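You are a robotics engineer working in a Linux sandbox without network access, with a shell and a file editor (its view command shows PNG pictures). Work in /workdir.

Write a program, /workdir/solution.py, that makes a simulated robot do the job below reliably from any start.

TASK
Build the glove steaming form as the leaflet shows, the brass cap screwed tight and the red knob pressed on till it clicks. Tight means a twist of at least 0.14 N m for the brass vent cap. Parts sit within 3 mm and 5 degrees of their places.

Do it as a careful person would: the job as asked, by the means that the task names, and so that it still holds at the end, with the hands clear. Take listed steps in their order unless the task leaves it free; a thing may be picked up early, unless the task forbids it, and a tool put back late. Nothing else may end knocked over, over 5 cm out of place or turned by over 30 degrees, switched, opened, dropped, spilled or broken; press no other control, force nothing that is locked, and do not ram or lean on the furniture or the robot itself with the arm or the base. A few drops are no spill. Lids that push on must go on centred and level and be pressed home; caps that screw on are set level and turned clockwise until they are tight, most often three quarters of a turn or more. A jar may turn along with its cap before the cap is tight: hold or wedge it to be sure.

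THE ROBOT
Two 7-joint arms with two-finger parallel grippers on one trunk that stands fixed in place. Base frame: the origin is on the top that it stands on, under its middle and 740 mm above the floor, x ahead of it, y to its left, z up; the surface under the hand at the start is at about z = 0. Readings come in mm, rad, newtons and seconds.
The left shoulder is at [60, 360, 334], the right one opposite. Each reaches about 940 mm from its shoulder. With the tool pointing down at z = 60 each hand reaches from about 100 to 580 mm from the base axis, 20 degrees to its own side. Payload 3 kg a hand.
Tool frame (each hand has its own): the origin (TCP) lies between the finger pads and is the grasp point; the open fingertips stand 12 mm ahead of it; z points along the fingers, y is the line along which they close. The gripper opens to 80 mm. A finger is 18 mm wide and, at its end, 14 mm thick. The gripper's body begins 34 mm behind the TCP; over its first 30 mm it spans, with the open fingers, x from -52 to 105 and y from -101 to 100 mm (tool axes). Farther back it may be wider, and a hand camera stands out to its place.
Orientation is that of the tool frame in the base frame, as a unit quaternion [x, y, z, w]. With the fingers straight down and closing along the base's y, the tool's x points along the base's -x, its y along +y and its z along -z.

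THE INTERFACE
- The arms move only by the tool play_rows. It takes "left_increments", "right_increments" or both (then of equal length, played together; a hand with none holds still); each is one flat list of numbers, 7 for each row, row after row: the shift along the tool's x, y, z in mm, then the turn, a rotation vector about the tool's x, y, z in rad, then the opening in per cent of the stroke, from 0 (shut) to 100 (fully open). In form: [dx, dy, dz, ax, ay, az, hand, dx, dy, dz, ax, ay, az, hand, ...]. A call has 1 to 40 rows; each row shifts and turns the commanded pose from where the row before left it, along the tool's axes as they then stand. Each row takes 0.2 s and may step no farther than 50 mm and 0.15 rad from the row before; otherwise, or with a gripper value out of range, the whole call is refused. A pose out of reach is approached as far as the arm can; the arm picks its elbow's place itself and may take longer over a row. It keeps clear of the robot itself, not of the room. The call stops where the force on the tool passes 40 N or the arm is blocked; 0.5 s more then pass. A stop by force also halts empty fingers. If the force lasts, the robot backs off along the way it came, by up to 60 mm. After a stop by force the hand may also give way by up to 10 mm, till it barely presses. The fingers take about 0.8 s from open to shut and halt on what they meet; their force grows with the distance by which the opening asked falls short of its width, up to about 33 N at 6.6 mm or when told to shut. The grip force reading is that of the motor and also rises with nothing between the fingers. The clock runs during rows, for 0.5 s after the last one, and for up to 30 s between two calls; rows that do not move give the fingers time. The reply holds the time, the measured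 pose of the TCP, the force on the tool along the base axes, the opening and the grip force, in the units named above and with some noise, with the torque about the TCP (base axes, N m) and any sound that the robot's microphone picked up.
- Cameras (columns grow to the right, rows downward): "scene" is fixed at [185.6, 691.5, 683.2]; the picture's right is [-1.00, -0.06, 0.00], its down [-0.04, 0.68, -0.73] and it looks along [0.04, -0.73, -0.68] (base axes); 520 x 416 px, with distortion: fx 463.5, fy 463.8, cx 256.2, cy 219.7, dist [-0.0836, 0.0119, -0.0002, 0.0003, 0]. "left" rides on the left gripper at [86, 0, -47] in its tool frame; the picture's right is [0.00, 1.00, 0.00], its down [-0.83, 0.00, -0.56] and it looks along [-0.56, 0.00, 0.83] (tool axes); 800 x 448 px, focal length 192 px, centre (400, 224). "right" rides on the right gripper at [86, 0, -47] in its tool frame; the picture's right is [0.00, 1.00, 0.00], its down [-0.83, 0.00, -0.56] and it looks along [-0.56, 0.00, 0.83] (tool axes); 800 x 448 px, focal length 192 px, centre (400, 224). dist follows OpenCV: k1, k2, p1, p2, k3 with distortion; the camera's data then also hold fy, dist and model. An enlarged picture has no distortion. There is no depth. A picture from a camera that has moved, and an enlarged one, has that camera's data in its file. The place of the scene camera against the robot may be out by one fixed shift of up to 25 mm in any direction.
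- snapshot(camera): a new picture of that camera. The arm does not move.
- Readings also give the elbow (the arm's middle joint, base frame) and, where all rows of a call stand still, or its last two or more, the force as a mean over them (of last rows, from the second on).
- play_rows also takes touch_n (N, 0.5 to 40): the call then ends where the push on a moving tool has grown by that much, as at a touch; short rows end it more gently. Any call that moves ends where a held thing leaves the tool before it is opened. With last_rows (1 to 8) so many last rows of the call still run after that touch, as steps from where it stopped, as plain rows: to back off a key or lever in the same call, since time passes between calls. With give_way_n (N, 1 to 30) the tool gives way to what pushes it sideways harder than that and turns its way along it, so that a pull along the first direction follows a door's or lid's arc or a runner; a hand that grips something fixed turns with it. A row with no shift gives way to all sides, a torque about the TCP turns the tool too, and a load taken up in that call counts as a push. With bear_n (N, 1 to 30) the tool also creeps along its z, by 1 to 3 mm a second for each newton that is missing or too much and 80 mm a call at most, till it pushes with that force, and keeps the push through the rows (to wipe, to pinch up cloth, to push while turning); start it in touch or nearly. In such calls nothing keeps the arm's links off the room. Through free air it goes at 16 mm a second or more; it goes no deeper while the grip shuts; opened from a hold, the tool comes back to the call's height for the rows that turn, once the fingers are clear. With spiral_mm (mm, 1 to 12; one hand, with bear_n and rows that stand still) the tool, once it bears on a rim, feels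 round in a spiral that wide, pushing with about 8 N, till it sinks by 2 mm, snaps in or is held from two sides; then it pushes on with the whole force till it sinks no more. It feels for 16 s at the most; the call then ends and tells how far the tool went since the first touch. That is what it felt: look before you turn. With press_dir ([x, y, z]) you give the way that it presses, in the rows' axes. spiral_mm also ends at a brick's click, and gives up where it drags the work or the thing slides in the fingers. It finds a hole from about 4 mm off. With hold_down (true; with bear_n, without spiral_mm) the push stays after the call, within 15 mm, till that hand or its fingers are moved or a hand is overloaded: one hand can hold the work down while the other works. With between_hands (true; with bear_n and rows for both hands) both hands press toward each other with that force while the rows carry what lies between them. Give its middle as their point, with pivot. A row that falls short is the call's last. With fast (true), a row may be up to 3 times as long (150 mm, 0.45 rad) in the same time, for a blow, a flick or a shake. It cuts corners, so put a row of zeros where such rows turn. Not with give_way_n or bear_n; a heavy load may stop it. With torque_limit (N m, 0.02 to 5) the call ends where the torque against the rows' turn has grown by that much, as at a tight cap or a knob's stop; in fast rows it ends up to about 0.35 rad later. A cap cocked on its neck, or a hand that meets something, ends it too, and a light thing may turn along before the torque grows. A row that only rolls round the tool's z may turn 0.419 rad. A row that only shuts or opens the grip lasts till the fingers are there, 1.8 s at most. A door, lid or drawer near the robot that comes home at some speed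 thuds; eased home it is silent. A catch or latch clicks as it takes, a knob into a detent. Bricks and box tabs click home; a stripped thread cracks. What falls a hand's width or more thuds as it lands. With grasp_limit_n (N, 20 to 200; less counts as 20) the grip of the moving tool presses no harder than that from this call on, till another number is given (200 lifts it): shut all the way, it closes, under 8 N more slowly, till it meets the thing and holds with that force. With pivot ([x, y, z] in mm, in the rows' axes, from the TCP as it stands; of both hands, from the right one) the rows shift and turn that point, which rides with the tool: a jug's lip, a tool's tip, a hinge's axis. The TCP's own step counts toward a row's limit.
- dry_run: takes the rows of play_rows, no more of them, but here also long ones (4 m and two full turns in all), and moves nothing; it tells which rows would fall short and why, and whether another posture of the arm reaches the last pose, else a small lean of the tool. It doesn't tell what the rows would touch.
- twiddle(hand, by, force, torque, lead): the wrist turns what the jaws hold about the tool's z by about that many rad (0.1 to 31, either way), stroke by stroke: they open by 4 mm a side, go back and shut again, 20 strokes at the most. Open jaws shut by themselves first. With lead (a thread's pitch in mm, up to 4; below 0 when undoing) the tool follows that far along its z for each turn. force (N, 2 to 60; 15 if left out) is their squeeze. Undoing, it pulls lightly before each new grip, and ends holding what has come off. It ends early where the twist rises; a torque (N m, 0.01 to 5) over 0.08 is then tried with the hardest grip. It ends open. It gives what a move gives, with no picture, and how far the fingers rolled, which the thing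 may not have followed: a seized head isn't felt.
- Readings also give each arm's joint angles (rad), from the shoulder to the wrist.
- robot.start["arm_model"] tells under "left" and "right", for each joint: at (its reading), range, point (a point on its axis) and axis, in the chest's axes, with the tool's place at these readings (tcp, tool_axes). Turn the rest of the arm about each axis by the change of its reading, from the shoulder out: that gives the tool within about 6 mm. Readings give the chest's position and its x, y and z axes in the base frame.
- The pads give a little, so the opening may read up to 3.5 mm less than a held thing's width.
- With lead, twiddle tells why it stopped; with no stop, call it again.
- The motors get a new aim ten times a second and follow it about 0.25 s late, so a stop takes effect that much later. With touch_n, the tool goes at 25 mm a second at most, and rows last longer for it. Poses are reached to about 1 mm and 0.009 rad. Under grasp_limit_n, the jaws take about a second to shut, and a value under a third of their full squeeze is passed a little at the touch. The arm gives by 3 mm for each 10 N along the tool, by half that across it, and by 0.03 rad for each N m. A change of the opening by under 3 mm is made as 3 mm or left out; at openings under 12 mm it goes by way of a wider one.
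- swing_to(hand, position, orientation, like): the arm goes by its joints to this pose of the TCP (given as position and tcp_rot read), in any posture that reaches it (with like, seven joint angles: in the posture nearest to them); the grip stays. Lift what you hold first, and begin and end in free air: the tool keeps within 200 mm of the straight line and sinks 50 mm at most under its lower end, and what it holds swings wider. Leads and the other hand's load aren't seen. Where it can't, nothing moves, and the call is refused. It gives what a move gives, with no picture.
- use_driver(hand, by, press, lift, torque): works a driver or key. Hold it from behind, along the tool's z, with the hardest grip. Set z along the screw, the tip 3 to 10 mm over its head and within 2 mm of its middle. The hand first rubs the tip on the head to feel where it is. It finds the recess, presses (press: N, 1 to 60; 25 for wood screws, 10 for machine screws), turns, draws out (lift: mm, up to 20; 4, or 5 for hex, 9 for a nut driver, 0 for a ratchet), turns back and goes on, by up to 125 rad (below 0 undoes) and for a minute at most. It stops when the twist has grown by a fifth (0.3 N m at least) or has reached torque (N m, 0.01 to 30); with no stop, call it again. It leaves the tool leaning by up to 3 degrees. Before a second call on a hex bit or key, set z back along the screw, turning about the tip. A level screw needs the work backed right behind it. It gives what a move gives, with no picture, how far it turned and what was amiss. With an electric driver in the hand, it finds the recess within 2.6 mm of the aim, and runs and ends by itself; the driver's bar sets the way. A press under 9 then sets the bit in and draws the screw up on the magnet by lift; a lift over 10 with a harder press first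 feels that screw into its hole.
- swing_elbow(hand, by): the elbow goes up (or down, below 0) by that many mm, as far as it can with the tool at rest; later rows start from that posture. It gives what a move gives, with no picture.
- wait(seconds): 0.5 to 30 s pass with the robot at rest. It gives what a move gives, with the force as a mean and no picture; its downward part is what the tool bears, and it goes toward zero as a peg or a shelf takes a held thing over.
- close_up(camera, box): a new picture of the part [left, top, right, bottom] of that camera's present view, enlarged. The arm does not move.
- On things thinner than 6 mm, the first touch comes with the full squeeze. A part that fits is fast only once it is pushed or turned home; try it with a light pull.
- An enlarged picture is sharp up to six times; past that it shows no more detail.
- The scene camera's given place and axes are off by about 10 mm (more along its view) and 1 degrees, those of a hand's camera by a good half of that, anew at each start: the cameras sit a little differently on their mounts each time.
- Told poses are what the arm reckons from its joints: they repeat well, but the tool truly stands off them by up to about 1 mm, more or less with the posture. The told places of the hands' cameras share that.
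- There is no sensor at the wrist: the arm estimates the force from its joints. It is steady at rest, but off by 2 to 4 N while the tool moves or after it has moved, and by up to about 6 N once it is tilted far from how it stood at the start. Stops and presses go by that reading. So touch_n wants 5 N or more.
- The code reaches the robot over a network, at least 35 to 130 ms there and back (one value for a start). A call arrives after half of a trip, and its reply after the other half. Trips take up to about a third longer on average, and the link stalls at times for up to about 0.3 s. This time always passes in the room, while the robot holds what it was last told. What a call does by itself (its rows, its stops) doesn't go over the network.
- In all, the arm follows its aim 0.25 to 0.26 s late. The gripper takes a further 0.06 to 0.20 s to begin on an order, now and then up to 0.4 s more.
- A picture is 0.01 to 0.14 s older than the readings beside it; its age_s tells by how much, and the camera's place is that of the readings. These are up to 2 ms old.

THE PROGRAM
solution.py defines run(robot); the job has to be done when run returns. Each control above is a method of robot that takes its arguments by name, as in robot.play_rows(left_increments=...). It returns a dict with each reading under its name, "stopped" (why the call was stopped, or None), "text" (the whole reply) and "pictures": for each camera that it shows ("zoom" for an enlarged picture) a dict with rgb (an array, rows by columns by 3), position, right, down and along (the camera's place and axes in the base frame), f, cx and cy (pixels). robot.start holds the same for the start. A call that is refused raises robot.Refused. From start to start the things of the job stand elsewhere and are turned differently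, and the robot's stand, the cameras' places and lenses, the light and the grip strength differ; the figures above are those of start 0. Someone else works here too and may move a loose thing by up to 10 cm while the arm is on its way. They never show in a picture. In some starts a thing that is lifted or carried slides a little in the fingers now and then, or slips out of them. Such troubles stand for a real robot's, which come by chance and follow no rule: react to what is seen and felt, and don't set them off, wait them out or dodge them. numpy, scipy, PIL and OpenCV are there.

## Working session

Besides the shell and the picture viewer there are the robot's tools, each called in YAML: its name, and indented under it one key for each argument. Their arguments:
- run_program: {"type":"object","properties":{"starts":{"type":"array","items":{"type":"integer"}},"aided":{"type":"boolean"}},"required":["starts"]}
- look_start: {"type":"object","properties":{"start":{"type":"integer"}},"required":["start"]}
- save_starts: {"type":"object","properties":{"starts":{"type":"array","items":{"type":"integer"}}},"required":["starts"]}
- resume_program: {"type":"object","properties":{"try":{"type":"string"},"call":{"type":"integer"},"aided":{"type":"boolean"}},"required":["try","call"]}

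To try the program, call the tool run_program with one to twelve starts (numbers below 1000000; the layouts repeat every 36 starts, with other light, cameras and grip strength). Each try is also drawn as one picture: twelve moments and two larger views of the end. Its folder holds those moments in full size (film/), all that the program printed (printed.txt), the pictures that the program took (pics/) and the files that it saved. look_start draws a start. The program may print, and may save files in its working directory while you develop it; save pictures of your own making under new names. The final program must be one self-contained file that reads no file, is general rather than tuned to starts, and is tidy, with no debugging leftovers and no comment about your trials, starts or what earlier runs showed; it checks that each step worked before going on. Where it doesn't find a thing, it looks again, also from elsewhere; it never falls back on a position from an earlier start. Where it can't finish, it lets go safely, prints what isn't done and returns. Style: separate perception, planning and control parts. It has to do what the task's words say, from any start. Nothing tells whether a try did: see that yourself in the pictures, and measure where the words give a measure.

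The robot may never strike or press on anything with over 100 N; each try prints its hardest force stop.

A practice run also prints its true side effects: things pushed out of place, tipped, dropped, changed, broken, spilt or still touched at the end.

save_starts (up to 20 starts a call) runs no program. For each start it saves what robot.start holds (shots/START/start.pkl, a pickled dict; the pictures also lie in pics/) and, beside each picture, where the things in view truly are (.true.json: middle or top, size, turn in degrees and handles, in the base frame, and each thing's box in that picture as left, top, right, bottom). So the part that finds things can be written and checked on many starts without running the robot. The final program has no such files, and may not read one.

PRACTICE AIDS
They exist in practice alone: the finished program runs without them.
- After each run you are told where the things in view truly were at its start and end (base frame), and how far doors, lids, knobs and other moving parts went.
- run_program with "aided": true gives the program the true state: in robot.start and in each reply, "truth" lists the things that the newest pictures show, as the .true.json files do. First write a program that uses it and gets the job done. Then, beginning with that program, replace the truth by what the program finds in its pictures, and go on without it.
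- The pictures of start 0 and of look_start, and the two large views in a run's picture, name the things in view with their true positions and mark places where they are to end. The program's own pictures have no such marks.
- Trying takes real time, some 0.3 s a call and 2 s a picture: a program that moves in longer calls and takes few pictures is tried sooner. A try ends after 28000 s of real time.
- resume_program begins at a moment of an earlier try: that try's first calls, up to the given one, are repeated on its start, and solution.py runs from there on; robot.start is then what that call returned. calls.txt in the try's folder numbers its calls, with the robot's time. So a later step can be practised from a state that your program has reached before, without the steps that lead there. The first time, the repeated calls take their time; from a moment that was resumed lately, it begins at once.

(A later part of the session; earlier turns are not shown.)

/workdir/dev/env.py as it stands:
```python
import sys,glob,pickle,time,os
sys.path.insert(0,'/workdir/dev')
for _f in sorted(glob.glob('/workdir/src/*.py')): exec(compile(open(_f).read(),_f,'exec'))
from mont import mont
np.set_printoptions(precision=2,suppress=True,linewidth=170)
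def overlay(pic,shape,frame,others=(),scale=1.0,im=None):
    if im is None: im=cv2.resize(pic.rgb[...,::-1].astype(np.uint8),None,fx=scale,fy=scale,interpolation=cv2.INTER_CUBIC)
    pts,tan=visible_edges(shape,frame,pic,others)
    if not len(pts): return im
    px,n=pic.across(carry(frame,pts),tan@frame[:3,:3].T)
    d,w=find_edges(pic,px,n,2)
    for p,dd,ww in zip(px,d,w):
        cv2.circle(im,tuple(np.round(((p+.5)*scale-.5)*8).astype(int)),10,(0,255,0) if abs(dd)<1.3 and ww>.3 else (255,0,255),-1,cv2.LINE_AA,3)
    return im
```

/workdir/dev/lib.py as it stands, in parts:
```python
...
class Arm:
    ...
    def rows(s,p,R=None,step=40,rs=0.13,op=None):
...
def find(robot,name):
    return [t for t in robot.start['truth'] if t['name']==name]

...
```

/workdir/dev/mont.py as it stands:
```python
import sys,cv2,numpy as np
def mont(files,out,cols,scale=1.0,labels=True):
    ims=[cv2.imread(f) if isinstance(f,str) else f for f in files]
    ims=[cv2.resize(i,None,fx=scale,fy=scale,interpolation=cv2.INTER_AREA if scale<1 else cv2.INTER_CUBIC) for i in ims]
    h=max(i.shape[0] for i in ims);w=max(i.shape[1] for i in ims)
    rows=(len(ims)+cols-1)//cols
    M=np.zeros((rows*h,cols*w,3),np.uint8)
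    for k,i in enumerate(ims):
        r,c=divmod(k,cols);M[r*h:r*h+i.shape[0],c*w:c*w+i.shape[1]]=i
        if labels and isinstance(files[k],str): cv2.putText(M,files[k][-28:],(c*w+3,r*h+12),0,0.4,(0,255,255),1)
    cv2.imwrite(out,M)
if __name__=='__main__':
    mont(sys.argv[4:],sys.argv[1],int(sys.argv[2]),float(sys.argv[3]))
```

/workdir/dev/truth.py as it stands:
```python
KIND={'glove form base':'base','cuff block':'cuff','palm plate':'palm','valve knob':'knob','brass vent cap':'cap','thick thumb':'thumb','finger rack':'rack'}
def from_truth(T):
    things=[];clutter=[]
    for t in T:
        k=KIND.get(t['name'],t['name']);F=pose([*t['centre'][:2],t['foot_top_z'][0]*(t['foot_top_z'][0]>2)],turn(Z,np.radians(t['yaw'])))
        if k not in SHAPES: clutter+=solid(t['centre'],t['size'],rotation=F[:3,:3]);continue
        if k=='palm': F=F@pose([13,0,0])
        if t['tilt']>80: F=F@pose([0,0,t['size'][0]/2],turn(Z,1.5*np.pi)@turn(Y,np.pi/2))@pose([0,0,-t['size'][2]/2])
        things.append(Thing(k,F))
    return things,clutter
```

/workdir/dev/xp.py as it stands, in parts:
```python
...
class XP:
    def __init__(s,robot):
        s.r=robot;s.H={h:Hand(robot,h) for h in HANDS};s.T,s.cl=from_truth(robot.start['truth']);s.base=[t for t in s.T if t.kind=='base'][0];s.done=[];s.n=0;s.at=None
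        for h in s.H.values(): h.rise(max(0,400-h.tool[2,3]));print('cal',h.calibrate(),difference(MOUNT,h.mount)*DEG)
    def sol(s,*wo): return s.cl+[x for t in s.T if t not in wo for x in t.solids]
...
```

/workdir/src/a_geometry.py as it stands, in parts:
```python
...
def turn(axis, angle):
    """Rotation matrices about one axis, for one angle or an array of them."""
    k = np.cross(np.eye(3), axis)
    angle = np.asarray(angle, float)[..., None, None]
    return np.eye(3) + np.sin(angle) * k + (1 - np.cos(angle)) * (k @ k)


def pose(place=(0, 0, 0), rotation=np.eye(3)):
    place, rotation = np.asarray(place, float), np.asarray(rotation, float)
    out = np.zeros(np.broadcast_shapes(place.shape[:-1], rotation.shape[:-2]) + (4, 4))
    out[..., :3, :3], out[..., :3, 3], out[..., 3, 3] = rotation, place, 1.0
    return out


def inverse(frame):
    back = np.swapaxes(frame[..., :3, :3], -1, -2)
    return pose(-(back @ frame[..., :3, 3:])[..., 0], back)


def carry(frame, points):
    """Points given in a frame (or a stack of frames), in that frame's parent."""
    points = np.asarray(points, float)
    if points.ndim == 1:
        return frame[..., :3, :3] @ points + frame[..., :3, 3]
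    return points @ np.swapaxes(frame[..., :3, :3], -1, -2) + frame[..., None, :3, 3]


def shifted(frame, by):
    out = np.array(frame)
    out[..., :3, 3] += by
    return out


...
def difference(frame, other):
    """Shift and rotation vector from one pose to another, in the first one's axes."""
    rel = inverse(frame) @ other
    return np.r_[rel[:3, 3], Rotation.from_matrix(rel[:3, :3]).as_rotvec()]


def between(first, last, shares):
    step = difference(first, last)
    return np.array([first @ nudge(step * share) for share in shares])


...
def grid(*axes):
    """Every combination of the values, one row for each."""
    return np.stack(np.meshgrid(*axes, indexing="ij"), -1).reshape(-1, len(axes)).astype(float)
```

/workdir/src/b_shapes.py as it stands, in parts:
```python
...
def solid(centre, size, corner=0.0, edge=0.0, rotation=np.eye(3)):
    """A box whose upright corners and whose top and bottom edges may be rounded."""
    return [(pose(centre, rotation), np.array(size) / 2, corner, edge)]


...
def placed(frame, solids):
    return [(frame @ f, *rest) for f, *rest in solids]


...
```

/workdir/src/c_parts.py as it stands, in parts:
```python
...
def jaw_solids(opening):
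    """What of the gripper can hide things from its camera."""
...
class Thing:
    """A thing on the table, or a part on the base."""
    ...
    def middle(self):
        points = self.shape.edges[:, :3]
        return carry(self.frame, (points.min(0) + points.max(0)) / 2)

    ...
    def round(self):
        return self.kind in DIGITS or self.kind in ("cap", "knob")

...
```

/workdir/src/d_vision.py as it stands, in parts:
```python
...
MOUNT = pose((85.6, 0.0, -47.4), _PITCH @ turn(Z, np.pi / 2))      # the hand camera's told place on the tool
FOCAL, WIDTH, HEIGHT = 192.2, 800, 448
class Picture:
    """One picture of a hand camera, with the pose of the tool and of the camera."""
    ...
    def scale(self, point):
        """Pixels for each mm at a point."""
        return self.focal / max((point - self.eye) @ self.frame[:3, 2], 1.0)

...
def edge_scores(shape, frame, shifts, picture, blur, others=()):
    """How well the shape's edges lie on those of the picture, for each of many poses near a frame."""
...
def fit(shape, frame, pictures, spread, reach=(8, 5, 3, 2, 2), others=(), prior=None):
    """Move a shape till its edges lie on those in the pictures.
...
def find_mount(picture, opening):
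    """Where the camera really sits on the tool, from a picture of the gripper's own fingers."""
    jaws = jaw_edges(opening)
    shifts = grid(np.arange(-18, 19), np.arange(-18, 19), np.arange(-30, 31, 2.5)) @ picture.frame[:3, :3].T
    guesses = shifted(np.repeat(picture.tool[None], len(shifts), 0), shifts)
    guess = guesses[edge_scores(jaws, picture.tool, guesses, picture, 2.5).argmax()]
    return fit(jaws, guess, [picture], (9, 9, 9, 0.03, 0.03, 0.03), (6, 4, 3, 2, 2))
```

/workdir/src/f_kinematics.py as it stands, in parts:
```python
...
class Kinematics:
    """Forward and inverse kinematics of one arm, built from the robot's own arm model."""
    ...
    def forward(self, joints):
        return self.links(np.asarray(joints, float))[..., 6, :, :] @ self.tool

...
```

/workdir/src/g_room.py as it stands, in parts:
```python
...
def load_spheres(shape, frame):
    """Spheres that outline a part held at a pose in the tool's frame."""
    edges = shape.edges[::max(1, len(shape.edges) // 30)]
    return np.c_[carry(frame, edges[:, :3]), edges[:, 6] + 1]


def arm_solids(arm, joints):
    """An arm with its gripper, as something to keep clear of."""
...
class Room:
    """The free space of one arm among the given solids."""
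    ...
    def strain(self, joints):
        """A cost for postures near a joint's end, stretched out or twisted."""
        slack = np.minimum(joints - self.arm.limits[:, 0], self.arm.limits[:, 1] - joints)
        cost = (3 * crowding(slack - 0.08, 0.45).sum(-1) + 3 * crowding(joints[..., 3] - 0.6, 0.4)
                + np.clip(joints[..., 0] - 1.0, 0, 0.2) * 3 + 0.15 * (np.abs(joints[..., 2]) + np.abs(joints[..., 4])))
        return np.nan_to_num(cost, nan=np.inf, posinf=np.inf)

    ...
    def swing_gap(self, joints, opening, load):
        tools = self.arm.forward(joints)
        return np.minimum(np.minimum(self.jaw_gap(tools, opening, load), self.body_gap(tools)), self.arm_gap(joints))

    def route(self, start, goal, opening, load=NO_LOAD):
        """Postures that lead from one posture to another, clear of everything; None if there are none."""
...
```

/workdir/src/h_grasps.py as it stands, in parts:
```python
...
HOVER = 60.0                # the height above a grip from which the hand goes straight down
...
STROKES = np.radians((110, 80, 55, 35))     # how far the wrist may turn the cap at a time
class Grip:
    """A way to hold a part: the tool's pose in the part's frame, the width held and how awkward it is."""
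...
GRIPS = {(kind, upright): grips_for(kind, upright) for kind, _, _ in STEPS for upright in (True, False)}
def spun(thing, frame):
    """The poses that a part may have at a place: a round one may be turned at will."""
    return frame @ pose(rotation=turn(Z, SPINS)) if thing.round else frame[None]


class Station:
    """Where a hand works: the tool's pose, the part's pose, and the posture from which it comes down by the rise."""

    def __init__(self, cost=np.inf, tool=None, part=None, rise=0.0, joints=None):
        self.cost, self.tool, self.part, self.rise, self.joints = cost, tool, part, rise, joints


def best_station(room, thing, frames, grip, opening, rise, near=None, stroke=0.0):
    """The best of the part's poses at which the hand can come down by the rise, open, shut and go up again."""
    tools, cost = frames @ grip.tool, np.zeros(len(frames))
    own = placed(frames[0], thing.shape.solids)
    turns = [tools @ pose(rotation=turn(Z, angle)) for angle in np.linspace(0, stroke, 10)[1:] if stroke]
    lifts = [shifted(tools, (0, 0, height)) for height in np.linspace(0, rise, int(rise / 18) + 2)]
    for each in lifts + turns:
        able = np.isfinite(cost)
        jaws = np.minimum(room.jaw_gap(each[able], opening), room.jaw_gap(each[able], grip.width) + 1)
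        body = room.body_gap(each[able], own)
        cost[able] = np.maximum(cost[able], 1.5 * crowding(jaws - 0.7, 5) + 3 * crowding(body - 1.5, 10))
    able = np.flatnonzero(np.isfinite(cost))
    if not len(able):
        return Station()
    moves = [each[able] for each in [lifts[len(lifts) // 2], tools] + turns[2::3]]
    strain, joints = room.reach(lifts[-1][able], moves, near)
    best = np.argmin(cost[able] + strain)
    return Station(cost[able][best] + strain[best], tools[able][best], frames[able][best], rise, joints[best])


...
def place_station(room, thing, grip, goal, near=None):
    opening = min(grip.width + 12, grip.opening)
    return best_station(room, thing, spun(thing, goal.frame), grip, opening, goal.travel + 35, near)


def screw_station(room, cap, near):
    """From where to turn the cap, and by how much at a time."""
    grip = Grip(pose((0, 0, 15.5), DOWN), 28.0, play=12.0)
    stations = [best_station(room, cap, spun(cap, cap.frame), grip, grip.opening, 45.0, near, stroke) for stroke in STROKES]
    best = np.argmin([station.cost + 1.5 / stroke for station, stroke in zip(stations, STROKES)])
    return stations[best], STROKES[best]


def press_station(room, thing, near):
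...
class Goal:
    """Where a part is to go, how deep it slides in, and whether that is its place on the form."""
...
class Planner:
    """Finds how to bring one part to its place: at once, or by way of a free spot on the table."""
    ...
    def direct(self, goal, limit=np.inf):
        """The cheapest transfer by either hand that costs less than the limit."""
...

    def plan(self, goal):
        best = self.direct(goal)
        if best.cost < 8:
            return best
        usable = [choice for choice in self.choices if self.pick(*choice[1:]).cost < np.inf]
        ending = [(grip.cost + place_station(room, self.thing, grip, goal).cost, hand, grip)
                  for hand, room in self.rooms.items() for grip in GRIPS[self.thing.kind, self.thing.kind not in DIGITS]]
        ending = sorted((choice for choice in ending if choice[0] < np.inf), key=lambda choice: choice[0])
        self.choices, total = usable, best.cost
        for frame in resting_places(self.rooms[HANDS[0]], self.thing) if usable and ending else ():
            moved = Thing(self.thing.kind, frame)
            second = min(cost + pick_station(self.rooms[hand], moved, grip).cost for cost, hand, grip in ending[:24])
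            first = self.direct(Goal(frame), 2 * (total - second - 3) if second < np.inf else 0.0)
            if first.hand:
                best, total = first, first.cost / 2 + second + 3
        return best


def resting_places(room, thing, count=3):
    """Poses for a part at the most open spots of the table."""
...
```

```bash
cd /workdir; cat > src/i_control.py <<'EOF'


# =============================================================================
# Control: one arm
# =============================================================================


class Trouble(Exception):
    """A step that did not work."""


class Lost(Trouble):
    """A thing that is not where it was last seen."""


class Hand:
    """The readings, moves and camera of one arm."""

    def __init__(self, robot, name):
        self.robot, self.name, self.mount = robot, name, MOUNT
        self.arm = Kinematics(robot.start, name)
        self.part = self.grip = None                    # what the hand holds, and how
        self._note(robot.start)
        self.order = min(100.0, self.width / 0.8)       # the opening last asked for, in per cent

    def _note(self, reply):
        self.tool = pose(reply[self.name + "_position"], Rotation.from_quat(reply[self.name + "_tcp_rot"]).as_matrix())
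        self.joints = np.array(reply[self.name + "_joint angles"])
        self.width = reply[self.name + "_grip_width"]
        self.twist = reply[self.name + "_torque"][2]
        self.stopped, self.heard = reply.get("stopped"), str(reply.get("heard", ""))
        return not self.stopped

    @property
    def held(self):
        """The pose of the part in the hand."""
        return self.tool @ inverse(self.grip.tool)

    @property
    def load(self):
        return load_spheres(self.part.shape, inverse(self.grip.tool)) if self.part else NO_LOAD

    @property
    def solids(self):
        """The fingers and what they hold."""
        return placed(self.tool, jaw_solids(self.width)) + (placed(self.held, self.part.shape.solids) if self.part else [])

    def _flat(self, steps):
        return {self.name + "_increments": [float(value) for step in steps for value in (*step, self.order)]}

    def play(self, steps, **options):
        """Play rows; False if they were stopped."""
        return all(self._note(self.robot.play_rows(**self._flat(steps[first:first + 40]), **options))
                   for first in range(0, len(steps), 40))

    def _steps(self, targets, pace):
        steps, here = [], self.tool
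        for target in targets:
            whole = difference(here, target)
            count = int(max(np.linalg.norm(whole[:3]) / pace, np.linalg.norm(whole[3:]) / 0.12)) + 1
            for there in between(here, target, np.arange(1, count + 1) / count):
                steps.append(difference(here, there))
                here = there
        return steps

    def try_move(self, *targets, pace=25.0, **options):
        """Go along straight lines through the tool poses, by so many mm a row; False if the move was stopped."""
        return self.play(self._steps(targets, pace), **options)

    def move(self, *targets, **options):
        if not self.try_move(*targets, **options):
            raise Trouble(f"the {self.name} hand was stopped: {self.stopped}")

    def settle(self, target):
        """Go to a tool pose as exactly as the arm can."""
        for _ in range(3):
            self.move(target, pace=15.0)
            if np.linalg.norm(difference(self.tool, target) * (1, 1, 1, 50, 50, 50)) < 0.4:
                break

    def rise(self, height, **options):
        self.move(shifted(self.tool, (0, 0, height)), **options)

    def roll(self, angle, pace=0.35, **options):
        count = int(abs(angle) / pace) + 1
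        return self.play([np.r_[np.zeros(5), angle / count]] * count, **options)

    def bear(self, force, **options):
        """Press straight down with a force."""
        return self.play([np.zeros(6)] * 8, bear_n=force, press_dir=(-self.tool[2, :3]).tolist(), **options)

    def can_reach(self, *targets):
        return "every row is in reach" in self.robot.dry_run(**self._flat(self._steps(targets, 20.0)))["text"]

    def open_to(self, width, **options):
        self.order = float(np.clip(width / 0.8, 0, 100))
        self.play([np.zeros(6)], **options)

    def shut(self, force=200):
        self.open_to(0, grasp_limit_n=force)

    def swing(self, joints, halvings=2):
        """Go to a posture. Where the robot refuses the swing, go half way first, and the last piece by rows."""
        tool = self.arm.forward(joints)
        try:
            if not self._note(self.robot.swing_to(hand=self.name, position=tool[:3, 3].tolist(), like=joints.tolist(),
                                                  orientation=Rotation.from_matrix(tool[:3, :3]).as_quat().tolist())):
                raise Trouble(f"the {self.name} arm was stopped: {self.stopped}")
        except self.robot.Refused:
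            if halvings:
                self.swing((self.joints + joints) / 2, halvings - 1)
                self.swing(joints, halvings - 1)
            else:
                self.move(*self.arm.forward(np.linspace(self.joints, joints, 5)[1:]))

    def wait(self, seconds=0.5):
        self._note(self.robot.wait(seconds=seconds))

    def _shot(self, left, top, zoom):
        width, height = WIDTH / zoom, HEIGHT / zoom
        left, top = float(np.clip(left, 0, WIDTH - width)), float(np.clip(top, 0, HEIGHT - height))
        return self.robot.close_up(camera=self.name, box=[left, top, left + width, top + height])["pictures"]["zoom"]

    def picture(self, left, top, zoom):
        return Picture(self._shot(left, top, zoom), self.tool[:3, 3], self.mount)

    def overview(self):
        """Four enlarged pictures of what lies beyond the fingers, joined into one."""
        zoom = 3.5
        shots = [[self._shot(WIDTH / 2 + column * WIDTH / zoom, 52 + row * HEIGHT / zoom, zoom) for column in (-1, 0)]
                 for row in (0, 1)]
        rgb = np.vstack([np.hstack([shot["rgb"] for shot in row]) for row in shots])
        return Picture({**shots[0][0], "rgb": rgb}, self.tool[:3, 3], self.mount)

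    def look(self, points, border=8.0):
        """The most enlarged picture that shows these points, with so many mm around them."""
        local = carry(inverse(self.tool @ self.mount), np.atleast_2d(points))
        depth = np.maximum(local[:, 2:], 30.0)
        pixels, around = local[:, :2] / depth * FOCAL + (WIDTH / 2, HEIGHT / 2), border * FOCAL / depth
        low, high = np.maximum((pixels - around).min(0), 0), np.minimum((pixels + around).max(0), (WIDTH, HEIGHT))
        zoom = np.clip(((WIDTH, HEIGHT) / np.maximum(high - low, 1)).min(), 1.0, 6.0)
        return self.picture(*((low + high - np.array((WIDTH, HEIGHT)) / zoom) / 2), zoom)

    def calibrate(self):
        """Find the camera's true place on the tool; False if the fingers did not show clearly."""
        self.mount = MOUNT
        picture = self.picture(210, 235, 2.1)
        found = find_mount(picture, self.width)
        self.mount = inverse(found.frame) @ picture.frame
        return found.share > 0.75
EOF
cat >> src/d_vision.py <<'EOF'


def search(shape, frame, axes, picture, steps, spread, others):
    """Fit a shape near a pose, starting from the best of many steps away from it.

    The steps and the spread count along the axes of a pose of their own."""
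    local = shape.at(inverse(axes) @ frame)
    guesses = axes @ pose(steps[:, :3], Rotation.from_rotvec(steps[:, 3:]).as_matrix())
    scores = edge_scores(local, axes, guesses, picture, max(2.0, 0.8 * picture.scale(axes[:3, 3])), others)
    reach = np.geomspace(max(4.0, 1.5 * picture.scale(axes[:3, 3])), 2, 4).tolist() + [2]
    found = max((fit(local, guess, [picture], spread, reach, others) for guess in (axes, guesses[scores.argmax()])),
                key=lambda each: each.count)
    found.frame = found.frame @ inverse(axes) @ frame
    return found


def find_on_table(thing, picture, others, shape=None):
    """The pose of a thing that rests within a few mm of where it is thought to be."""
    turns = [0.0] if thing.round and thing.upright else np.radians(np.arange(-6, 7, 2))
    steps = grid(np.arange(-9, 9.1, 1.5), np.arange(-9, 9.1, 1.5), [0], [0], [0], turns)
    return search(shape or thing.shape, thing.frame, pose(thing.middle), picture, steps,
                  (3, 3, 0.2, 1e-4, 1e-4, 0.04 * (len(turns) > 1)), others)


def find_in_hand(thing, frame, picture, others):
    """The pose of a held part, which may have slid and turned between the pads."""
    steps = grid(np.arange(-9, 9.1, 1.5), [0], np.arange(-9, 9.1, 1.5), [0], np.radians(np.arange(-16, 17, 4)), [0])
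    return search(thing.shape, frame, picture.tool, picture, steps, (1.5, 0.5, 1.5, 0.012, 0.03, 0.012), others)


def find_seated(thing, picture, others):
    """The pose of a part on the form, which may stand proud of its place."""
    steps = grid([0], [0], np.arange(-2, 14.1, 1.0), [0], [0], [0])
    return search(thing.shape, thing.frame, pose(thing.frame[:3, 3]), picture, steps, (0.3, 0.3, 4, 0.01, 0.01, 0.005), others)
EOF
cat > src/e_world.py <<'EOF'


# =============================================================================
# Perception: what is where on the table
# =============================================================================

# Before the table has been seen: as high as the leaflet and the parts may stand.
UNSEEN = solid((530, 0, 135), (420, 1500, 270)) + solid((300, 0, 55), (640, 1500, 110))


class World:
    """The loose things, the parts that sit on the base, and whatever else is in the way."""

    def __init__(self):
        self.loose, self.mounted, self.clutter, self.base = [], [], UNSEEN, None

    def solids(self, *without):
        things = self.loose + self.mounted + ([self.base] if self.base else [])
        return self.clutter + [part for thing in things if thing not in without for part in thing.solids]

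    def form(self):
        """The base with its parts, as one shape."""
        shape = SHAPES["base"]
        for part in self.mounted:
            shape = shape + part.shape.at(inverse(self.base.frame) @ part.frame)
        return shape

    def move_base(self, frame):
        self.base = self.base or Thing("base", frame)
        for part in self.mounted:
            part.frame = frame @ inverse(self.base.frame) @ part.frame
        self.base.frame = frame

    def update(self, pictures, wanted):
        pass
EOF
cat > src/j_job.py <<'EOF'


# =============================================================================
# Control: the job
# =============================================================================

CLEAR = 0.5                 # the share of a thing's edges that has to show for it to count as seen
TIGHT = 0.18                # N m: the twist that the cap has to bear, with a margin
VIEWS = ({"left": ((230, 270), (300, 0)), "right": ((300, -240), (220, -500))},
         {"left": ((330, 140), (200, -90)), "right": ((220, -170), (370, -420))})


def apart(frame, other):
    """How far two poses differ: mm, with a degree counted as one mm."""
    step = difference(frame, other)
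    return np.linalg.norm(step[:3]) + np.degrees(np.linalg.norm(step[3:]))


class Job:
    """Builds the form step by step, one hand at a time."""

    def __init__(self, robot):
        self.hands = {name: Hand(robot, name) for name in HANDS}
        self.world, self.done, self.surveys, self.banned = World(), 0, 0, set()
        self.active = self.hands[HANDS[0]]
        self.parks = {name: Room(hand.arm, []).reach(pose([(200, hand.arm.side * 700, 420)], turn(Z, hand.arm.side * 1.1) @ DOWN))[1][0]
                      for name, hand in self.hands.items()}

    # ---- getting about

    def other(self, hand):
        return self.hands[HANDS[hand.name == HANDS[0]]]

    def room(self, hand, *without):
        """A hand's free space once the other one is out of the way."""
        other = self.other(hand)
        return Room(hand.arm, self.world.solids(*without) + arm_solids(other.arm, self.parks[other.name]))

    def rooms(self, *without):
        return {name: self.room(hand, *without) for name, hand in self.hands.items()}

    def swing(self, hand, joints):
        """Go to a posture by a clear way; False if there is none."""
        if np.abs(hand.joints - joints).max() < 0.02:
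            return True
        other = self.other(hand)
        room = Room(hand.arm, self.world.solids() + arm_solids(other.arm, other.joints))
        way = room.route(hand.joints, joints, hand.width, hand.load)
        for stop in way or ():
            hand.swing(stop)
        return way is not None

    def park(self, hand):
        return np.abs(hand.joints - self.parks[hand.name]).max() < 0.2 or self.swing(hand, self.parks[hand.name])

    def travel(self, hand, joints):
        other = self.other(hand)
        parked = self.park(other) or self.park(hand) and self.park(other)
        self.active = hand
        if not (parked and self.swing(hand, joints)):
            raise Trouble(f"there is no clear way for the {hand.name} arm")

    # ---- looking

    def prepare(self):
        """Lift the hands over the leaflet and find their cameras' true places."""
        for hand in self.hands.values():
            hand.order = 100.0
            hand.rise(max(0.0, 400 - hand.tool[2, 3]))
        for hand in self.hands.values():
            for _ in range(4):
                if hand.calibrate():
                    break
                hand.roll(0.4 * hand.arm.side)
            else:
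                raise Trouble(f"the {hand.name} camera does not show its fingers")

    def survey(self):
        """Look over the whole table, from other places than the last time."""
        pictures, views = [], VIEWS[self.surveys % len(VIEWS)]
        self.surveys += 1
        for hand in (self.active, self.other(self.active)):
            for x, y in views[hand.name]:
                pitch = np.arcsin(-MOUNT[0, 2]) - np.arctan2(370 - x, 470)
                tools = pose((x, y, 470), turn(Z, np.radians([0, -15, 15])) @ turn(Y, pitch) @ DOWN) @ pose(-MOUNT[:3, 3])
                costs, joints = self.room(hand).reach(tools)
                self.travel(hand, joints[np.argmin(costs + (0, 1, 1))])
                pictures.append((hand.overview(), hand.solids))
        wanted = [kind for kind, _, _ in STEPS[len(self.world.mounted):]]
        for hand in self.hands.values():
            if hand.part:
                wanted.remove(hand.part.kind)
        self.world.update(pictures, wanted)
        self.banned.clear()

    def see(self, hand, thing):
        """Look closely at a thing on the table."""
        picture = hand.look(carry(thing.frame, thing.shape.edges[:, :3]), 16)
        found = find_on_table(thing, picture, hand.solids + self.world.solids(thing))
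        if found.share < CLEAR:
            raise Lost(f"the {thing.kind} is not where it was")
        thing.frame = found.frame

    def see_form(self, hand, seat):
        """Look closely at the form around one place on it."""
        world = self.world
        picture = hand.look(carry(world.base.frame, seat + grid((-40, 40), (-40, 40), (0, 30))), 14)
        found = find_on_table(world.base, picture, hand.solids + world.solids(world.base, *world.mounted), world.form())
        if found.share < 0.8 * CLEAR:
            raise Lost("the base is not where it was")
        world.move_base(found.frame)

    def see_held(self, hand):
        """Check that the hand still holds its part, and find out how."""
        part = hand.part
        if not -4.5 < hand.width - hand.grip.width < 3:
            self.let_go(hand)
            raise Lost(f"the {part.kind} is not in the fingers")
        picture = hand.look(carry(hand.held, part.shape.edges[:, :3]), 12)
        found = find_in_hand(part, hand.held, picture, placed(hand.tool, jaw_solids(hand.width)) + self.world.solids())
        if found.share > 0.8 * CLEAR:
            hand.grip = Grip(inverse(found.frame) @ picture.tool, hand.grip.width, play=hand.grip.opening - hand.grip.width)

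    def see_seated(self, hand, part, seat):
        """How far a part on the form stands proud of its place."""
        self.see_form(hand, seat)
        picture = hand.look(carry(part.frame, part.shape.edges[:, :3]), 16)
        found = find_seated(part, picture, hand.solids + self.world.solids(part))
        step = found.frame[:3, 3] - part.frame[:3, 3]
        if found.share < 0.8 * CLEAR or np.linalg.norm(step[:2]) > 3:
            self.world.mounted.remove(part)
            raise Lost(f"the {part.kind} does not sit on the form")
        return step[2]

    # ---- handling a part

    def let_go(self, hand):
        hand.open_to(min(hand.grip.width + 12, hand.grip.opening))
        hand.part = hand.grip = None

    def plan(self, part, goal):
        """The next transfer toward a goal: of the part itself, or else of one that stands in its way."""
        handicap = {name: 0.7 * (hand is not self.active) for name, hand in self.hands.items()}
        plan = Planner(self.rooms(part), part, handicap, self.banned).plan(goal)
        near = [thing for thing in self.world.loose if (thing.kind, True) in GRIPS and thing is not part]
        near = sorted(near, key=lambda thing: np.linalg.norm(thing.middle - part.middle))[:3]
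        for group in ([0], [1], [2], [0, 1], [0, 2], [0, 1, 2]) if plan.cost > 9 else ():
            blockers = [near[index] for index in group if index < len(near)]
            if Planner(self.rooms(part, *blockers), part, handicap, self.banned).plan(goal).cost < min(plan.cost - 4, 14):
                aside = Planner(self.rooms(blockers[0]), blockers[0], handicap).aside()
                if aside.hand:
                    return blockers[0], aside
        if not plan.hand:
            raise Trouble(f"no hand can get at the {part.kind}")
        return part, plan

    def pick(self, part, plan):
        """Take a part; False if it has to be planned anew."""
        hand, planned = self.hands[plan.hand], part.frame
        hand.open_to(80)
        self.travel(hand, plan.pick.joints)
        self.see(hand, part)
        if apart(planned, part.frame) > 2.5:
            return False
        tool = part.frame @ inverse(planned) @ plan.pick.tool
        if not hand.can_reach(shifted(tool, (0, 0, HOVER)), tool):
            self.banned.add((hand.name, plan.grip))
            return False
        hand.open_to(plan.grip.opening)
        hand.move(shifted(tool, (0, 0, HOVER - 5)))
        if not hand.try_move(shifted(tool, (0, 0, 2)), pace=5.0, touch_n=10):
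            self.banned.add((hand.name, plan.grip))
            raise Lost(f"something is in the way to the {part.kind}")
        hand.settle(tool)
        hand.shut()
        self.world.loose.remove(part)
        hand.part, hand.grip = part, Grip(plan.grip.tool @ inverse(tool) @ hand.tool, plan.grip.width, play=plan.grip.opening - plan.grip.width)
        hand.rise(HOVER, pace=15.0)
        return True

    def lower(self, hand, frame, travel):
        """Lower the held part toward a pose till it touches; returns how far above that it stopped."""
        hand.settle(shifted(frame @ hand.grip.tool, (0, 0, travel + 4)))
        grip = hand.grip
        self.see_held(hand)
        if apart(grip.tool, hand.grip.tool) > 3:
            raise Trouble(f"the {hand.part.kind} slid in the fingers")
        hand.settle(shifted(frame @ hand.grip.tool, (0, 0, travel + 3)))
        hand.try_move(shifted(frame @ hand.grip.tool, (0, 0, -4)), pace=2.0, touch_n=8)
        return hand.held[2, 3] - frame[2, 3]

    def set_aside(self, hand, goal=None):
        """Put the held part down on the table."""
        self.see_held(hand)
        part, room = hand.part, self.room(hand)
        goals = ([goal] if goal else []) + [Goal(frame) for frame in resting_places(room, part)]
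        station = next((each for each in (place_station(room, part, hand.grip, goal, hand.joints) for goal in goals)
                        if each.cost < 8), None)
        if not station:
            raise Trouble(f"there is no place to put the {part.kind} down")
        self.travel(hand, station.joints)
        self.see_held(hand)
        self.lower(hand, station.part, 0.0)
        part.frame = station.part
        self.let_go(hand)
        self.world.loose.append(part)
        hand.rise(station.rise + 15)
        self.banned.clear()

    def mount(self, hand, seat, travel, feel):
        """Bring the held part onto its post or into its socket."""
        self.see_held(hand)
        part, grip, base = hand.part, hand.grip, self.world.base.frame
        station = place_station(self.room(hand), part, grip, Goal(base @ pose(seat), travel, True), hand.joints)
        if station.cost == np.inf:
            return self.set_aside(hand)
        self.travel(hand, station.joints)
        self.see_held(hand)
        self.see_form(hand, seat)
        if max(apart(grip.tool, hand.grip.tool), apart(base, self.world.base.frame)) > 3:
            return
        frame = self.world.base.frame @ inverse(base) @ station.part
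        proud = self.lower(hand, frame, travel)
        if proud > travel - 2.5 and feel:
            hand.bear(10, spiral_mm=3)
            proud = hand.held[2, 3] - frame[2, 3]
        if proud > travel - 2.5:
            raise Trouble(f"the {part.kind} did not go on")
        if proud > 1.5 and part.kind not in ("cap", "knob"):
            hand.try_move(shifted(frame @ hand.grip.tool, (0, 0, -8)), pace=2.0, touch_n=22)
        self.let_go(hand)
        part.frame = self.world.base.frame @ pose(seat)
        self.world.mounted.append(part)
        hand.move(shifted(frame @ grip.tool, (0, 0, station.rise)))

    # ---- making a part fast

    def hover(self, part, seat, find):
        """Bring a hand over a part on the form, to the station that find gives for its room."""
        choices = [(find(self.room(hand, part), part, hand.joints), hand) for hand in self.hands.values()]
        station, hand = min(choices, key=lambda choice: choice[0].cost + (choice[1] is not self.active))
        if station.cost == np.inf:
            raise Trouble(f"no hand can get at the {part.kind} on the form")
        before = self.world.base.frame
        hand.open_to(80)
        self.travel(hand, station.joints)
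        self.see_seated(hand, part, seat)
        if apart(before, self.world.base.frame) > 3:
            raise Trouble("the base has moved")
        station.tool = self.world.base.frame @ inverse(before) @ station.tool
        return hand, station

    def screw(self, cap, seat):
        """Turn the cap clockwise, stroke by stroke, till it bears the twist."""
        hand, station = self.hover(cap, seat, screw_station)
        hand.open_to(40)
        hand.move(shifted(station.tool, (0, 0, 25)), shifted(station.tool, (0, 0, 3)), pace=5.0, touch_n=10)
        twist = 0.0
        for count in range(int(12 * np.pi / station.stroke)):
            seated = twist > 0.07
            hand.settle(shifted(station.tool, (0, 0, max(0.0, 3 - 0.2 * count * station.stroke))))
            hand.shut(200 if seated else 20)
            if abs(hand.width - 27) > 3:
                raise Trouble("the cap is not in the fingers")
            hand.roll(0.25 if seated else station.stroke, 0.04 if seated else 0.3, torque_limit=0.3)
            twist = hand.twist
            hand.open_to(40)
            twist -= hand.twist
            if seated and twist >= TIGHT:
                hand.rise(station.rise)
                return
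        raise Trouble("the cap does not get tight")

    def press(self, part, seat):
        """Press a part home with the shut fingertips; True if it clicked."""
        hand, station = self.hover(part, seat, press_station)
        hand.shut()
        hand.move(shifted(station.tool, (0, 0, 20)))
        hand.try_move(shifted(station.tool, (0, 0, -3)), pace=2.0, touch_n=7)
        heard = hand.heard
        if not heard:
            hand.bear(29)
            heard = hand.heard
        if not heard and hand.tool[2, 3] - station.tool[2, 3] > 1.5:
            hand.try_move(shifted(hand.tool, (0, 0, -8)), pace=0.7, touch_n=9)
            heard = hand.heard
        hand.try_move(shifted(station.tool, (0, 0, station.rise + 10)))
        return "snap" in heard or "click" in heard

    def fasten(self, part, seat):
        """Screw or press a part home as it needs, and check that it is."""
        clicked = part.kind == "knob" and self.press(part, seat)
        if part.kind == "cap":
            self.screw(part, seat)
        self.active.open_to(80)
        proud = self.see_seated(self.active, part, seat)
        if proud > 2 and part.kind not in ("cap", "knob"):
            self.press(part, seat)
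            self.active.open_to(80)
            proud = self.see_seated(self.active, part, seat)
        if proud > (3 if clicked else 2):
            raise Trouble(f"the {part.kind} is not home")

    # ---- the steps

    def advance(self, troubles):
        """Do the next piece of the present step."""
        kind, seat, travel = STEPS[self.done]
        world, hand = self.world, next((hand for hand in self.hands.values() if hand.part), None)
        part = next((thing for thing in world.loose if thing.kind == kind), None)
        if not world.base:
            raise Lost("the base was not found")
        if len(world.mounted) > self.done:
            self.fasten(world.mounted[-1], seat)
            self.done += 1
            self.banned.clear()
        elif hand and hand.part.kind == kind:
            self.mount(hand, seat, travel, feel=troubles > 0)
        elif hand:
            self.set_aside(hand)
        elif part:
            part, plan = self.plan(part, Goal(world.base.frame @ pose(seat), travel, True))
            if self.pick(part, plan) and not plan.goal.final:
                self.set_aside(self.active, plan.goal)
        else:
            raise Lost(f"no {kind} was found")

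    def back_off(self):
        """After a trouble: take the active hand straight up, out of the work."""
        hand = self.active
        if hand.part and hand.width < hand.grip.width - 4.5:
            self.let_go(hand)
        elif not hand.part and hand.width > 5 and hand.order == 0:
            hand.open_to(hand.width + 12)
        for _ in range(8):
            if self.room(hand).swing_gap(hand.joints[None], hand.width, hand.load)[0] > 15 and hand.tool[2, 3] > 90:
                break
            hand.try_move(shifted(hand.tool, (0, 0, 25)), pace=10.0)

    def build(self):
        self.prepare()
        lost = True
        for step in range(len(STEPS)):
            troubles = 0
            for _ in range(30):
                try:
                    if lost:
                        self.survey()
                        lost = False
                    self.advance(troubles)
                except Trouble as trouble:
                    troubles += 1
                    if troubles > 7:
                        raise
                    print(f"Trying again: {trouble}.")
                    self.back_off()
                    lost = lost or isinstance(trouble, Lost) or troubles % 3 == 0
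                if self.done > step:
                    break
            else:
                raise Trouble(f"the {STEPS[step][0]} does not get to its place")

    def finish(self):
        """Put down whatever is still held, and take the hands out of the way."""
        for hand in (self.active, self.other(self.active)):
            try:
                if hand.part:
                    self.set_aside(hand)
                self.park(hand)
            except Trouble as trouble:
                print(f"The {hand.name} hand is not clear: {trouble}.")


def run(robot):
    job = Job(robot)
    try:
        job.build()
        print("The form is built.")
    except (Trouble, robot.Refused) as trouble:
        print(f"Stopped: {trouble}. Not done: {', '.join(kind for kind, _, _ in STEPS[job.done:])}.")
        job.back_off()
    job.finish()
EOF
python - <<'EOF'
s=open('/workdir/src/h_grasps.py').read()
s=s.replace('''    def __init__(self, cost=np.inf, tool=None, part=None, rise=0.0, joints=None):
        self.cost, self.tool, self.part, self.rise, self.joints = cost, tool, part, rise, joints''','''    def __init__(self, cost=np.inf, tool=None, part=None, rise=0.0, joints=None, stroke=0.0):
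        self.cost, self.tool, self.part, self.rise, self.joints, self.stroke = cost, tool, part, rise, joints, stroke''')
s=s.replace("    return Station(cost[able][best] + strain[best], tools[able][best], frames[able][best], rise, joints[best])",
"    return Station(cost[able][best] + strain[best], tools[able][best], frames[able][best], rise, joints[best], stroke)")
s=s.replace('''    stations = [best_station(room, cap, spun(cap, cap.frame), grip, grip.opening, 45.0, near, stroke) for stroke in STROKES]
    best = np.argmin([station.cost + 1.5 / stroke for station, stroke in zip(stations, STROKES)])
    return stations[best], STROKES[best]
''','''    stations = [best_station(room, cap, spun(cap, cap.frame), grip, grip.opening, 45.0, near, stroke) for stroke in STROKES]
    for station, stroke in zip(stations, STROKES):
        station.cost += 2.0 / stroke
    return min(stations, key=lambda station: station.cost)
''')
s=s.replace('''    def plan(self, goal):
''','''    def aside(self):
        """A transfer to any free spot."""
        plans = [self.direct(Goal(frame), 12.0) for frame in resting_places(self.rooms[HANDS[0]], self.thing)[::3]]
        return min(plans, key=lambda plan: plan.cost)

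    def plan(self, goal):
''')
open('/workdir/src/h_grasps.py','w').write(s)
EOF
cat > dev/hooks.py <<'EOF'
# dev-only logging around the real program
import traceback,functools
DEG=np.array([1,1,1,57.3,57.3,57.3]);ST={'t':0,'n':0}
_note=Hand._note
def note(s,r):
    ST['t']=r['time'];ST['F']=r[s.name+'_force'];ok=_note(s,r)
    if s.stopped or 'heard' in r['text']: print(f"    t={r['time']:.0f} {s.name[0]} {s.tool[:3,3]} F={ST['F']} w={s.width} heard={s.heard!r}",(s.stopped or '')[:110])
    return ok
Hand._note=note
_search=search
def search(shape,frame,axes,picture,steps,spread,others):
    f=_search(shape,frame,axes,picture,steps,spread,others);ST['n']+=1;who=sys._getframe(2).f_code.co_name
    d=difference(axes,f.frame@inverse(frame)@axes)*DEG
    print(f"    #{ST['n']} {who} {d} {f.share:.2f} {f.count}")
    o=dict(shape=shape,frame=frame,axes=axes,steps=steps,spread=spread,others=others,who=who,found=f.frame,share=f.share)
    pickle.dump({**{k:v for k,v in o.items() if k!='shape'},'shape':(shape.solids,shape.edges),'pic':dump(picture)},open(f"s{ST['n']:03d}.pkl",'wb'))
    return f
def dump(p): return dict(png=cv2.imencode('.png',p.rgb.astype(np.uint8))[1],tool=p.tool,frame=p.frame,focal=p.focal,centre=p.centre)
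def trace(cls,name,fmt=lambda r,*a:''):
    f=getattr(cls,name)
    @functools.wraps(f)
    def g(*a,**k):
        t=time.process_time();t0=ST['t'];r=f(*a,**k);print(f"t={t0:.0f}..{ST['t']:.0f} cpu {time.process_time()-t:.1f} {name}",fmt(r,*a));return r
    setattr(cls,name,g)
tilt=lambda g:f'{np.degrees(np.arctan2(np.hypot(*g.tool[2,:2])*np.sign(g.tool[2,0]),-g.tool[2,2])):.0f}'
trace(Job,'plan',lambda r,*a:f'== {r[0].kind} {r[1].hand} tilt {tilt(r[1].grip)} cost {r[1].cost:.1f} final {r[1].goal.final}')
trace(Job,'pick',lambda r,j,*a:f'{r} w={j.active.width}');trace(Job,'lower',lambda r,*a:f'proud {r:.1f}');trace(Job,'screw');trace(Job,'press',lambda r,*a:r);trace(Job,'survey');trace(Job,'set_aside')
trace(Job,'see_seated',lambda r,j,h,p,s:f'{p.kind} {r:.1f}')
trace(Hand,'calibrate',lambda r,h:f'{r} {difference(MOUNT,h.mount)*DEG}')
_swing=Hand.swing
def swing(s,j,halvings=2):
    if halvings==1: print('    swing refused',end=' ')
    return _swing(s,j,halvings)
Hand.swing=swing
_open=Hand.open_to
def open_to(s,w,**o):
    a=s.twist;_open(s,w,**o)
    if w==40: print(f'tw{a-s.twist:.2f}',end=' ')
Hand.open_to=open_to
_shot=Hand._shot
def shot(s,l,t,z):
    if not ST.get('aided'): return _shot(s,l,t,z)
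    class R:
        def close_up(_,**k):
            r=rob.close_up(**k)
            for x in r['truth']: ST['truth'][x['name'],tuple(x['centre'])]=x
            return r
    rob=s.robot;s.robot=R()
    try: return _shot(s,l,t,z)
    finally: s.robot=rob
Hand._shot=shot
_survey=Job.survey
def survey(j): ST['truth']={};_survey(j)
Job.survey=survey
_update=World.update
def update(w,pictures,wanted):
    ST['sv']=ST.get('sv',0)+1;T=list(ST['truth'].values())
    pickle.dump(dict(pics=[(dump(p),s) for p,s in pictures],truth=T,wanted=wanted,base=w.base and w.base.frame,mounted=[(t.kind,t.frame) for t in w.mounted]),open(f"survey{ST['sv']}.pkl",'wb'))
    if not (ST.get('aided') and USE_TRUTH):
        _update(w,pictures,wanted)
        print('  found',[(t.kind[:3],*t.middle.round().astype(int).tolist()) for t in w.loose],w.base and w.base.frame[:2,3]);return
    T,w.clutter=from_truth(T);w.move_base([t for t in T if t.kind=='base'][0].frame)
    w.loose=[t for t in T if t.kind!='base' and t.frame[2,3]<23]
World.update=update
_run=run
def run(robot):
    ST['aided']='truth' in robot.start;keep=sys.stdout;sys.stdout=open('log.txt','w',buffering=1)
    try: _run(robot)
    except Exception: print(traceback.format_exc()[-1500:]);print('EXC',file=keep)
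    finally: sys.stdout=keep
    L=open('log.txt').read().split('\n');print(' / '.join(l[l.find('Trying')+14:][:60] if 'Trying' in l else l[:150] for l in L if 'Trying' in l or l.startswith(('Stopped','The '))))
EOF
cat > solution.py <<'EOF'
USE_TRUTH=True
exec(open('/workdir/dev/env.py').read());exec(open('/workdir/dev/truth.py').read());exec(compile(open('/workdir/dev/hooks.py').read(),'hooks','exec'))
EOF
python -c "exec(open('solution.py').read())"
```

```text
(no output)
```

run_program:
  starts: [2,5,13]
  aided: true

```text
start 2: the program ran to its end; ended at 3 s after 3 calls; force stops 0; side effects: none; picture: runs/021_start2/film.png
truly, at the start (base frame, mm): glove form base middle [347.0, 234.0, 49.0], turned 85.0 degrees; cuff block middle [341.0, -9.0, 23.0], turned -116.0 degrees; palm plate middle [135.0, 65.0, 41.0], turned 7.0 degrees; medium finger middle [360.0, -340.0, 46.0], turned -89.0 degrees; long finger middle [356.0, -160.0, 53.0], turned -89.0 degrees; medium finger middle [358.0, -250.0, 46.0], turned -89.0 degrees; short finger middle [411.0, -91.0, 31.0], turned 45.0 degrees; thick thumb middle [258.0, -157.0, 11.0], turned 45.0 degrees; valve knob middle [262.0, -256.0, 9.0], turned 103.0 degrees; brass vent cap middle [502.0, -70.0, 8.0], turned 139.0 degrees; leaflet middle [576.0, 361.0, 133.0], turned -96.0 degrees; banded glove pair middle [590.0, -329.0, 30.0], turned -86.0 degrees; finger rack middle [358.0, -250.0, 11.0], turned -89.0 degrees; banded glove pair middle [591.0, -331.0, 10.0], turned -84.0 degrees; banded glove pair middle [582.0, -486.0, 30.0], turned -91.0 degrees; banded glove pair middle [577.0, -479.0, 10.0], turned -97.0 degrees
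truly, at the end (base frame, mm): glove form base middle [347.0, 234.0, 49.0], turned 85.0 degrees; cuff block middle [341.0, -9.0, 23.0], turned -116.0 degrees; palm plate middle [135.0, 65.0, 41.0], turned 7.0 degrees; medium finger middle [360.0, -340.0, 46.0], turned -89.0 degrees; long finger middle [356.0, -160.0, 53.0], turned -89.0 degrees; medium finger middle [358.0, -250.0, 46.0], turned -89.0 degrees; short finger middle [411.0, -91.0, 31.0], turned 45.0 degrees; thick thumb middle [258.0, -157.0, 11.0], turned 45.0 degrees; valve knob middle [262.0, -256.0, 9.0], turned 103.0 degrees; brass vent cap middle [502.0, -70.0, 8.0], turned 139.0 degrees; leaflet middle [576.0, 361.0, 133.0], turned -96.0 degrees; banded glove pair middle [590.0, -329.0, 30.0], turned -86.0 degrees; finger rack middle [358.0, -250.0, 11.0], turned -89.0 degrees; banded glove pair middle [591.0, -331.0, 10.0], turned -84.0 degrees
EXC

start 5: the program ran to its end; ended at 3 s after 3 calls; force stops 0; side effects: none; picture: runs/021_start5/film.png
truly, at the start (base frame, mm): glove form base middle [331.0, 200.0, 49.0], turned -46.0 degrees; cuff block middle [269.0, 369.0, 23.0], turned -29.0 degrees; palm plate middle [163.0, 105.0, 41.0], turned -81.0 degrees; medium finger middle [342.0, -201.0, 46.0], turned -87.0 degrees; long finger middle [333.0, -21.0, 53.0], turned -87.0 degrees; medium finger middle [337.0, -111.0, 46.0], turned -87.0 degrees; short finger middle [415.0, -250.0, 31.0], turned 79.0 degrees; thick thumb middle [405.0, -156.0, 11.0], turned 169.0 degrees; valve knob middle [181.0, -271.0, 9.0], turned -81.0 degrees; brass vent cap middle [232.0, 16.0, 8.0], turned -101.0 degrees; leaflet middle [572.0, 293.0, 133.0], turned -92.0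 degrees; banded glove pair middle [590.0, -229.0, 30.0], turned -86.0 degrees; banded glove pair middle [591.0, -231.0, 10.0], turned -84.0 degrees; banded glove pair middle [582.0, -386.0, 30.0], turned -91.0 degrees; banded glove pair middle [577.0, -379.0, 10.0], turned -97.0 degrees
truly, at the end (base frame, mm): glove form base middle [331.0, 200.0, 49.0], turned -46.0 degrees; cuff block middle [269.0, 369.0, 23.0], turned -29.0 degrees; palm plate middle [163.0, 105.0, 41.0], turned -81.0 degrees; medium finger middle [342.0, -201.0, 46.0], turned -87.0 degrees; long finger middle [333.0, -21.0, 53.0], turned -87.0 degrees; medium finger middle [337.0, -111.0, 46.0], turned -87.0 degrees; short finger middle [415.0, -250.0, 31.0], turned 79.0 degrees; thick thumb middle [405.0, -156.0, 11.0], turned 169.0 degrees; valve knob middle [181.0, -271.0, 9.0], turned -81.0 degrees; brass vent cap middle [232.0, 16.0, 8.0], turned -101.0 degrees; leaflet middle [572.0, 293.0, 133.0], turned -92.0 degrees; banded glove pair middle [590.0, -229.0, 30.0], turned -86.0 degrees; banded glove pair middle [591.0, -231.0, 10.0], turned -84.0 degrees; banded glove pair middle [582.0, -386.0, 30.0], turned -91.0 degrees; banded glove pair middle [577.0, -379.0, 10.0], turned -97.0 degrees
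EXC

start 13: the program ran to its end; ended at 3 s after 3 calls; force stops 0; side effects: none; picture: runs/021_start13/film.png
truly, at the start (base frame, mm): glove form base middle [353.0, -10.0, 49.0], turned 97.0 degrees; cuff block middle [217.0, 95.0, 23.0], turned 180.0 degrees; palm plate middle [314.0, 224.0, 41.0], turned 127.0 degrees; medium finger middle [291.0, -392.0, 46.0], turned -83.0 degrees; long finger middle [270.0, -214.0, 53.0], turned -83.0 degrees; medium finger middle [280.0, -303.0, 46.0], turned -83.0 degrees; short finger middle [191.0, -64.0, 31.0], turned -126.0 degrees; thick thumb middle [155.0, -215.0, 11.0], turned -62.0 degrees; valve knob middle [357.0, -247.0, 9.0], turned 121.0 degrees; brass vent cap middle [152.0, -277.0, 8.0], turned -175.0 degrees; banded glove pair middle [590.0, -329.0, 30.0], turned -86.0 degrees; banded glove pair middle [591.0, -331.0, 10.0], turned -84.0 degrees; leaflet middle [600.0, 307.0, 133.0], turned -89.0 degrees; banded glove pair middle [582.0, -486.0, 30.0], turned -91.0 degrees; banded glove pair middle [577.0, -479.0, 10.0], turned -97.0 degrees; finger rack middle [280.0, -303.0, 11.0], turned -83.0 degrees
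truly, at the end (base frame, mm): glove form base middle [353.0, -10.0, 49.0], turned 97.0 degrees; cuff block middle [217.0, 95.0, 23.0], turned 180.0 degrees; palm plate middle [314.0, 224.0, 41.0], turned 127.0 degrees; medium finger middle [291.0, -392.0, 46.0], turned -83.0 degrees; long finger middle [270.0, -214.0, 53.0], turned -83.0 degrees; medium finger middle [280.0, -303.0, 46.0], turned -83.0 degrees; short finger middle [191.0, -64.0, 31.0], turned -126.0 degrees; thick thumb middle [155.0, -215.0, 11.0], turned -62.0 degrees; valve knob middle [357.0, -247.0, 9.0], turned 121.0 degrees; brass vent cap middle [152.0, -277.0, 8.0], turned -175.0 degrees; banded glove pair middle [590.0, -329.0, 30.0], turned -86.0 degrees; leaflet middle [600.0, 307.0, 133.0], turned -89.0 degrees; banded glove pair middle [591.0, -331.0, 10.0], turned -84.0 degrees; banded glove pair middle [582.0, -486.0, 30.0], turned -91.0 degrees; banded glove pair middle [577.0, -479.0, 10.0], turned -97.0 degrees
EXC
```

```bash
cd /workdir; tail -12 runs/021_start2/log.txt
```

```text
  File "/workdir/src/i_control.py", line 147, in calibrate
    picture = self.picture(210, 235, 2.1)
  File "/workdir/src/i_control.py", line 125, in picture
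    return Picture(self._shot(left, top, zoom), self.tool[:3, 3], self.mount)
                   ~~~~~~~~~~^^^^^^^^^^^^^^^^^
  File "hooks", line 49, in shot
  File "/workdir/src/i_control.py", line 122, in _shot
    return self.robot.close_up(camera=self.name, box=[left, top, left + width, top + height])["pictures"]["zoom"]
           ~~~~~~~~~~~~~~~~~~~^^^^^^^^^^^^^^^^^^^^^^^^^^^^^^^^^^^^^^^^^^^^^^^^^^^^^^^^^^^^^^^
  File "hooks", line 46, in close_up
KeyError: 'truth'
```

```bash
cd /workdir; sed -i "s/ST={'t':0,'n':0}/ST={'t':0,'n':0,'truth':{}}/" dev/hooks.py
```

```text
(no output)
```

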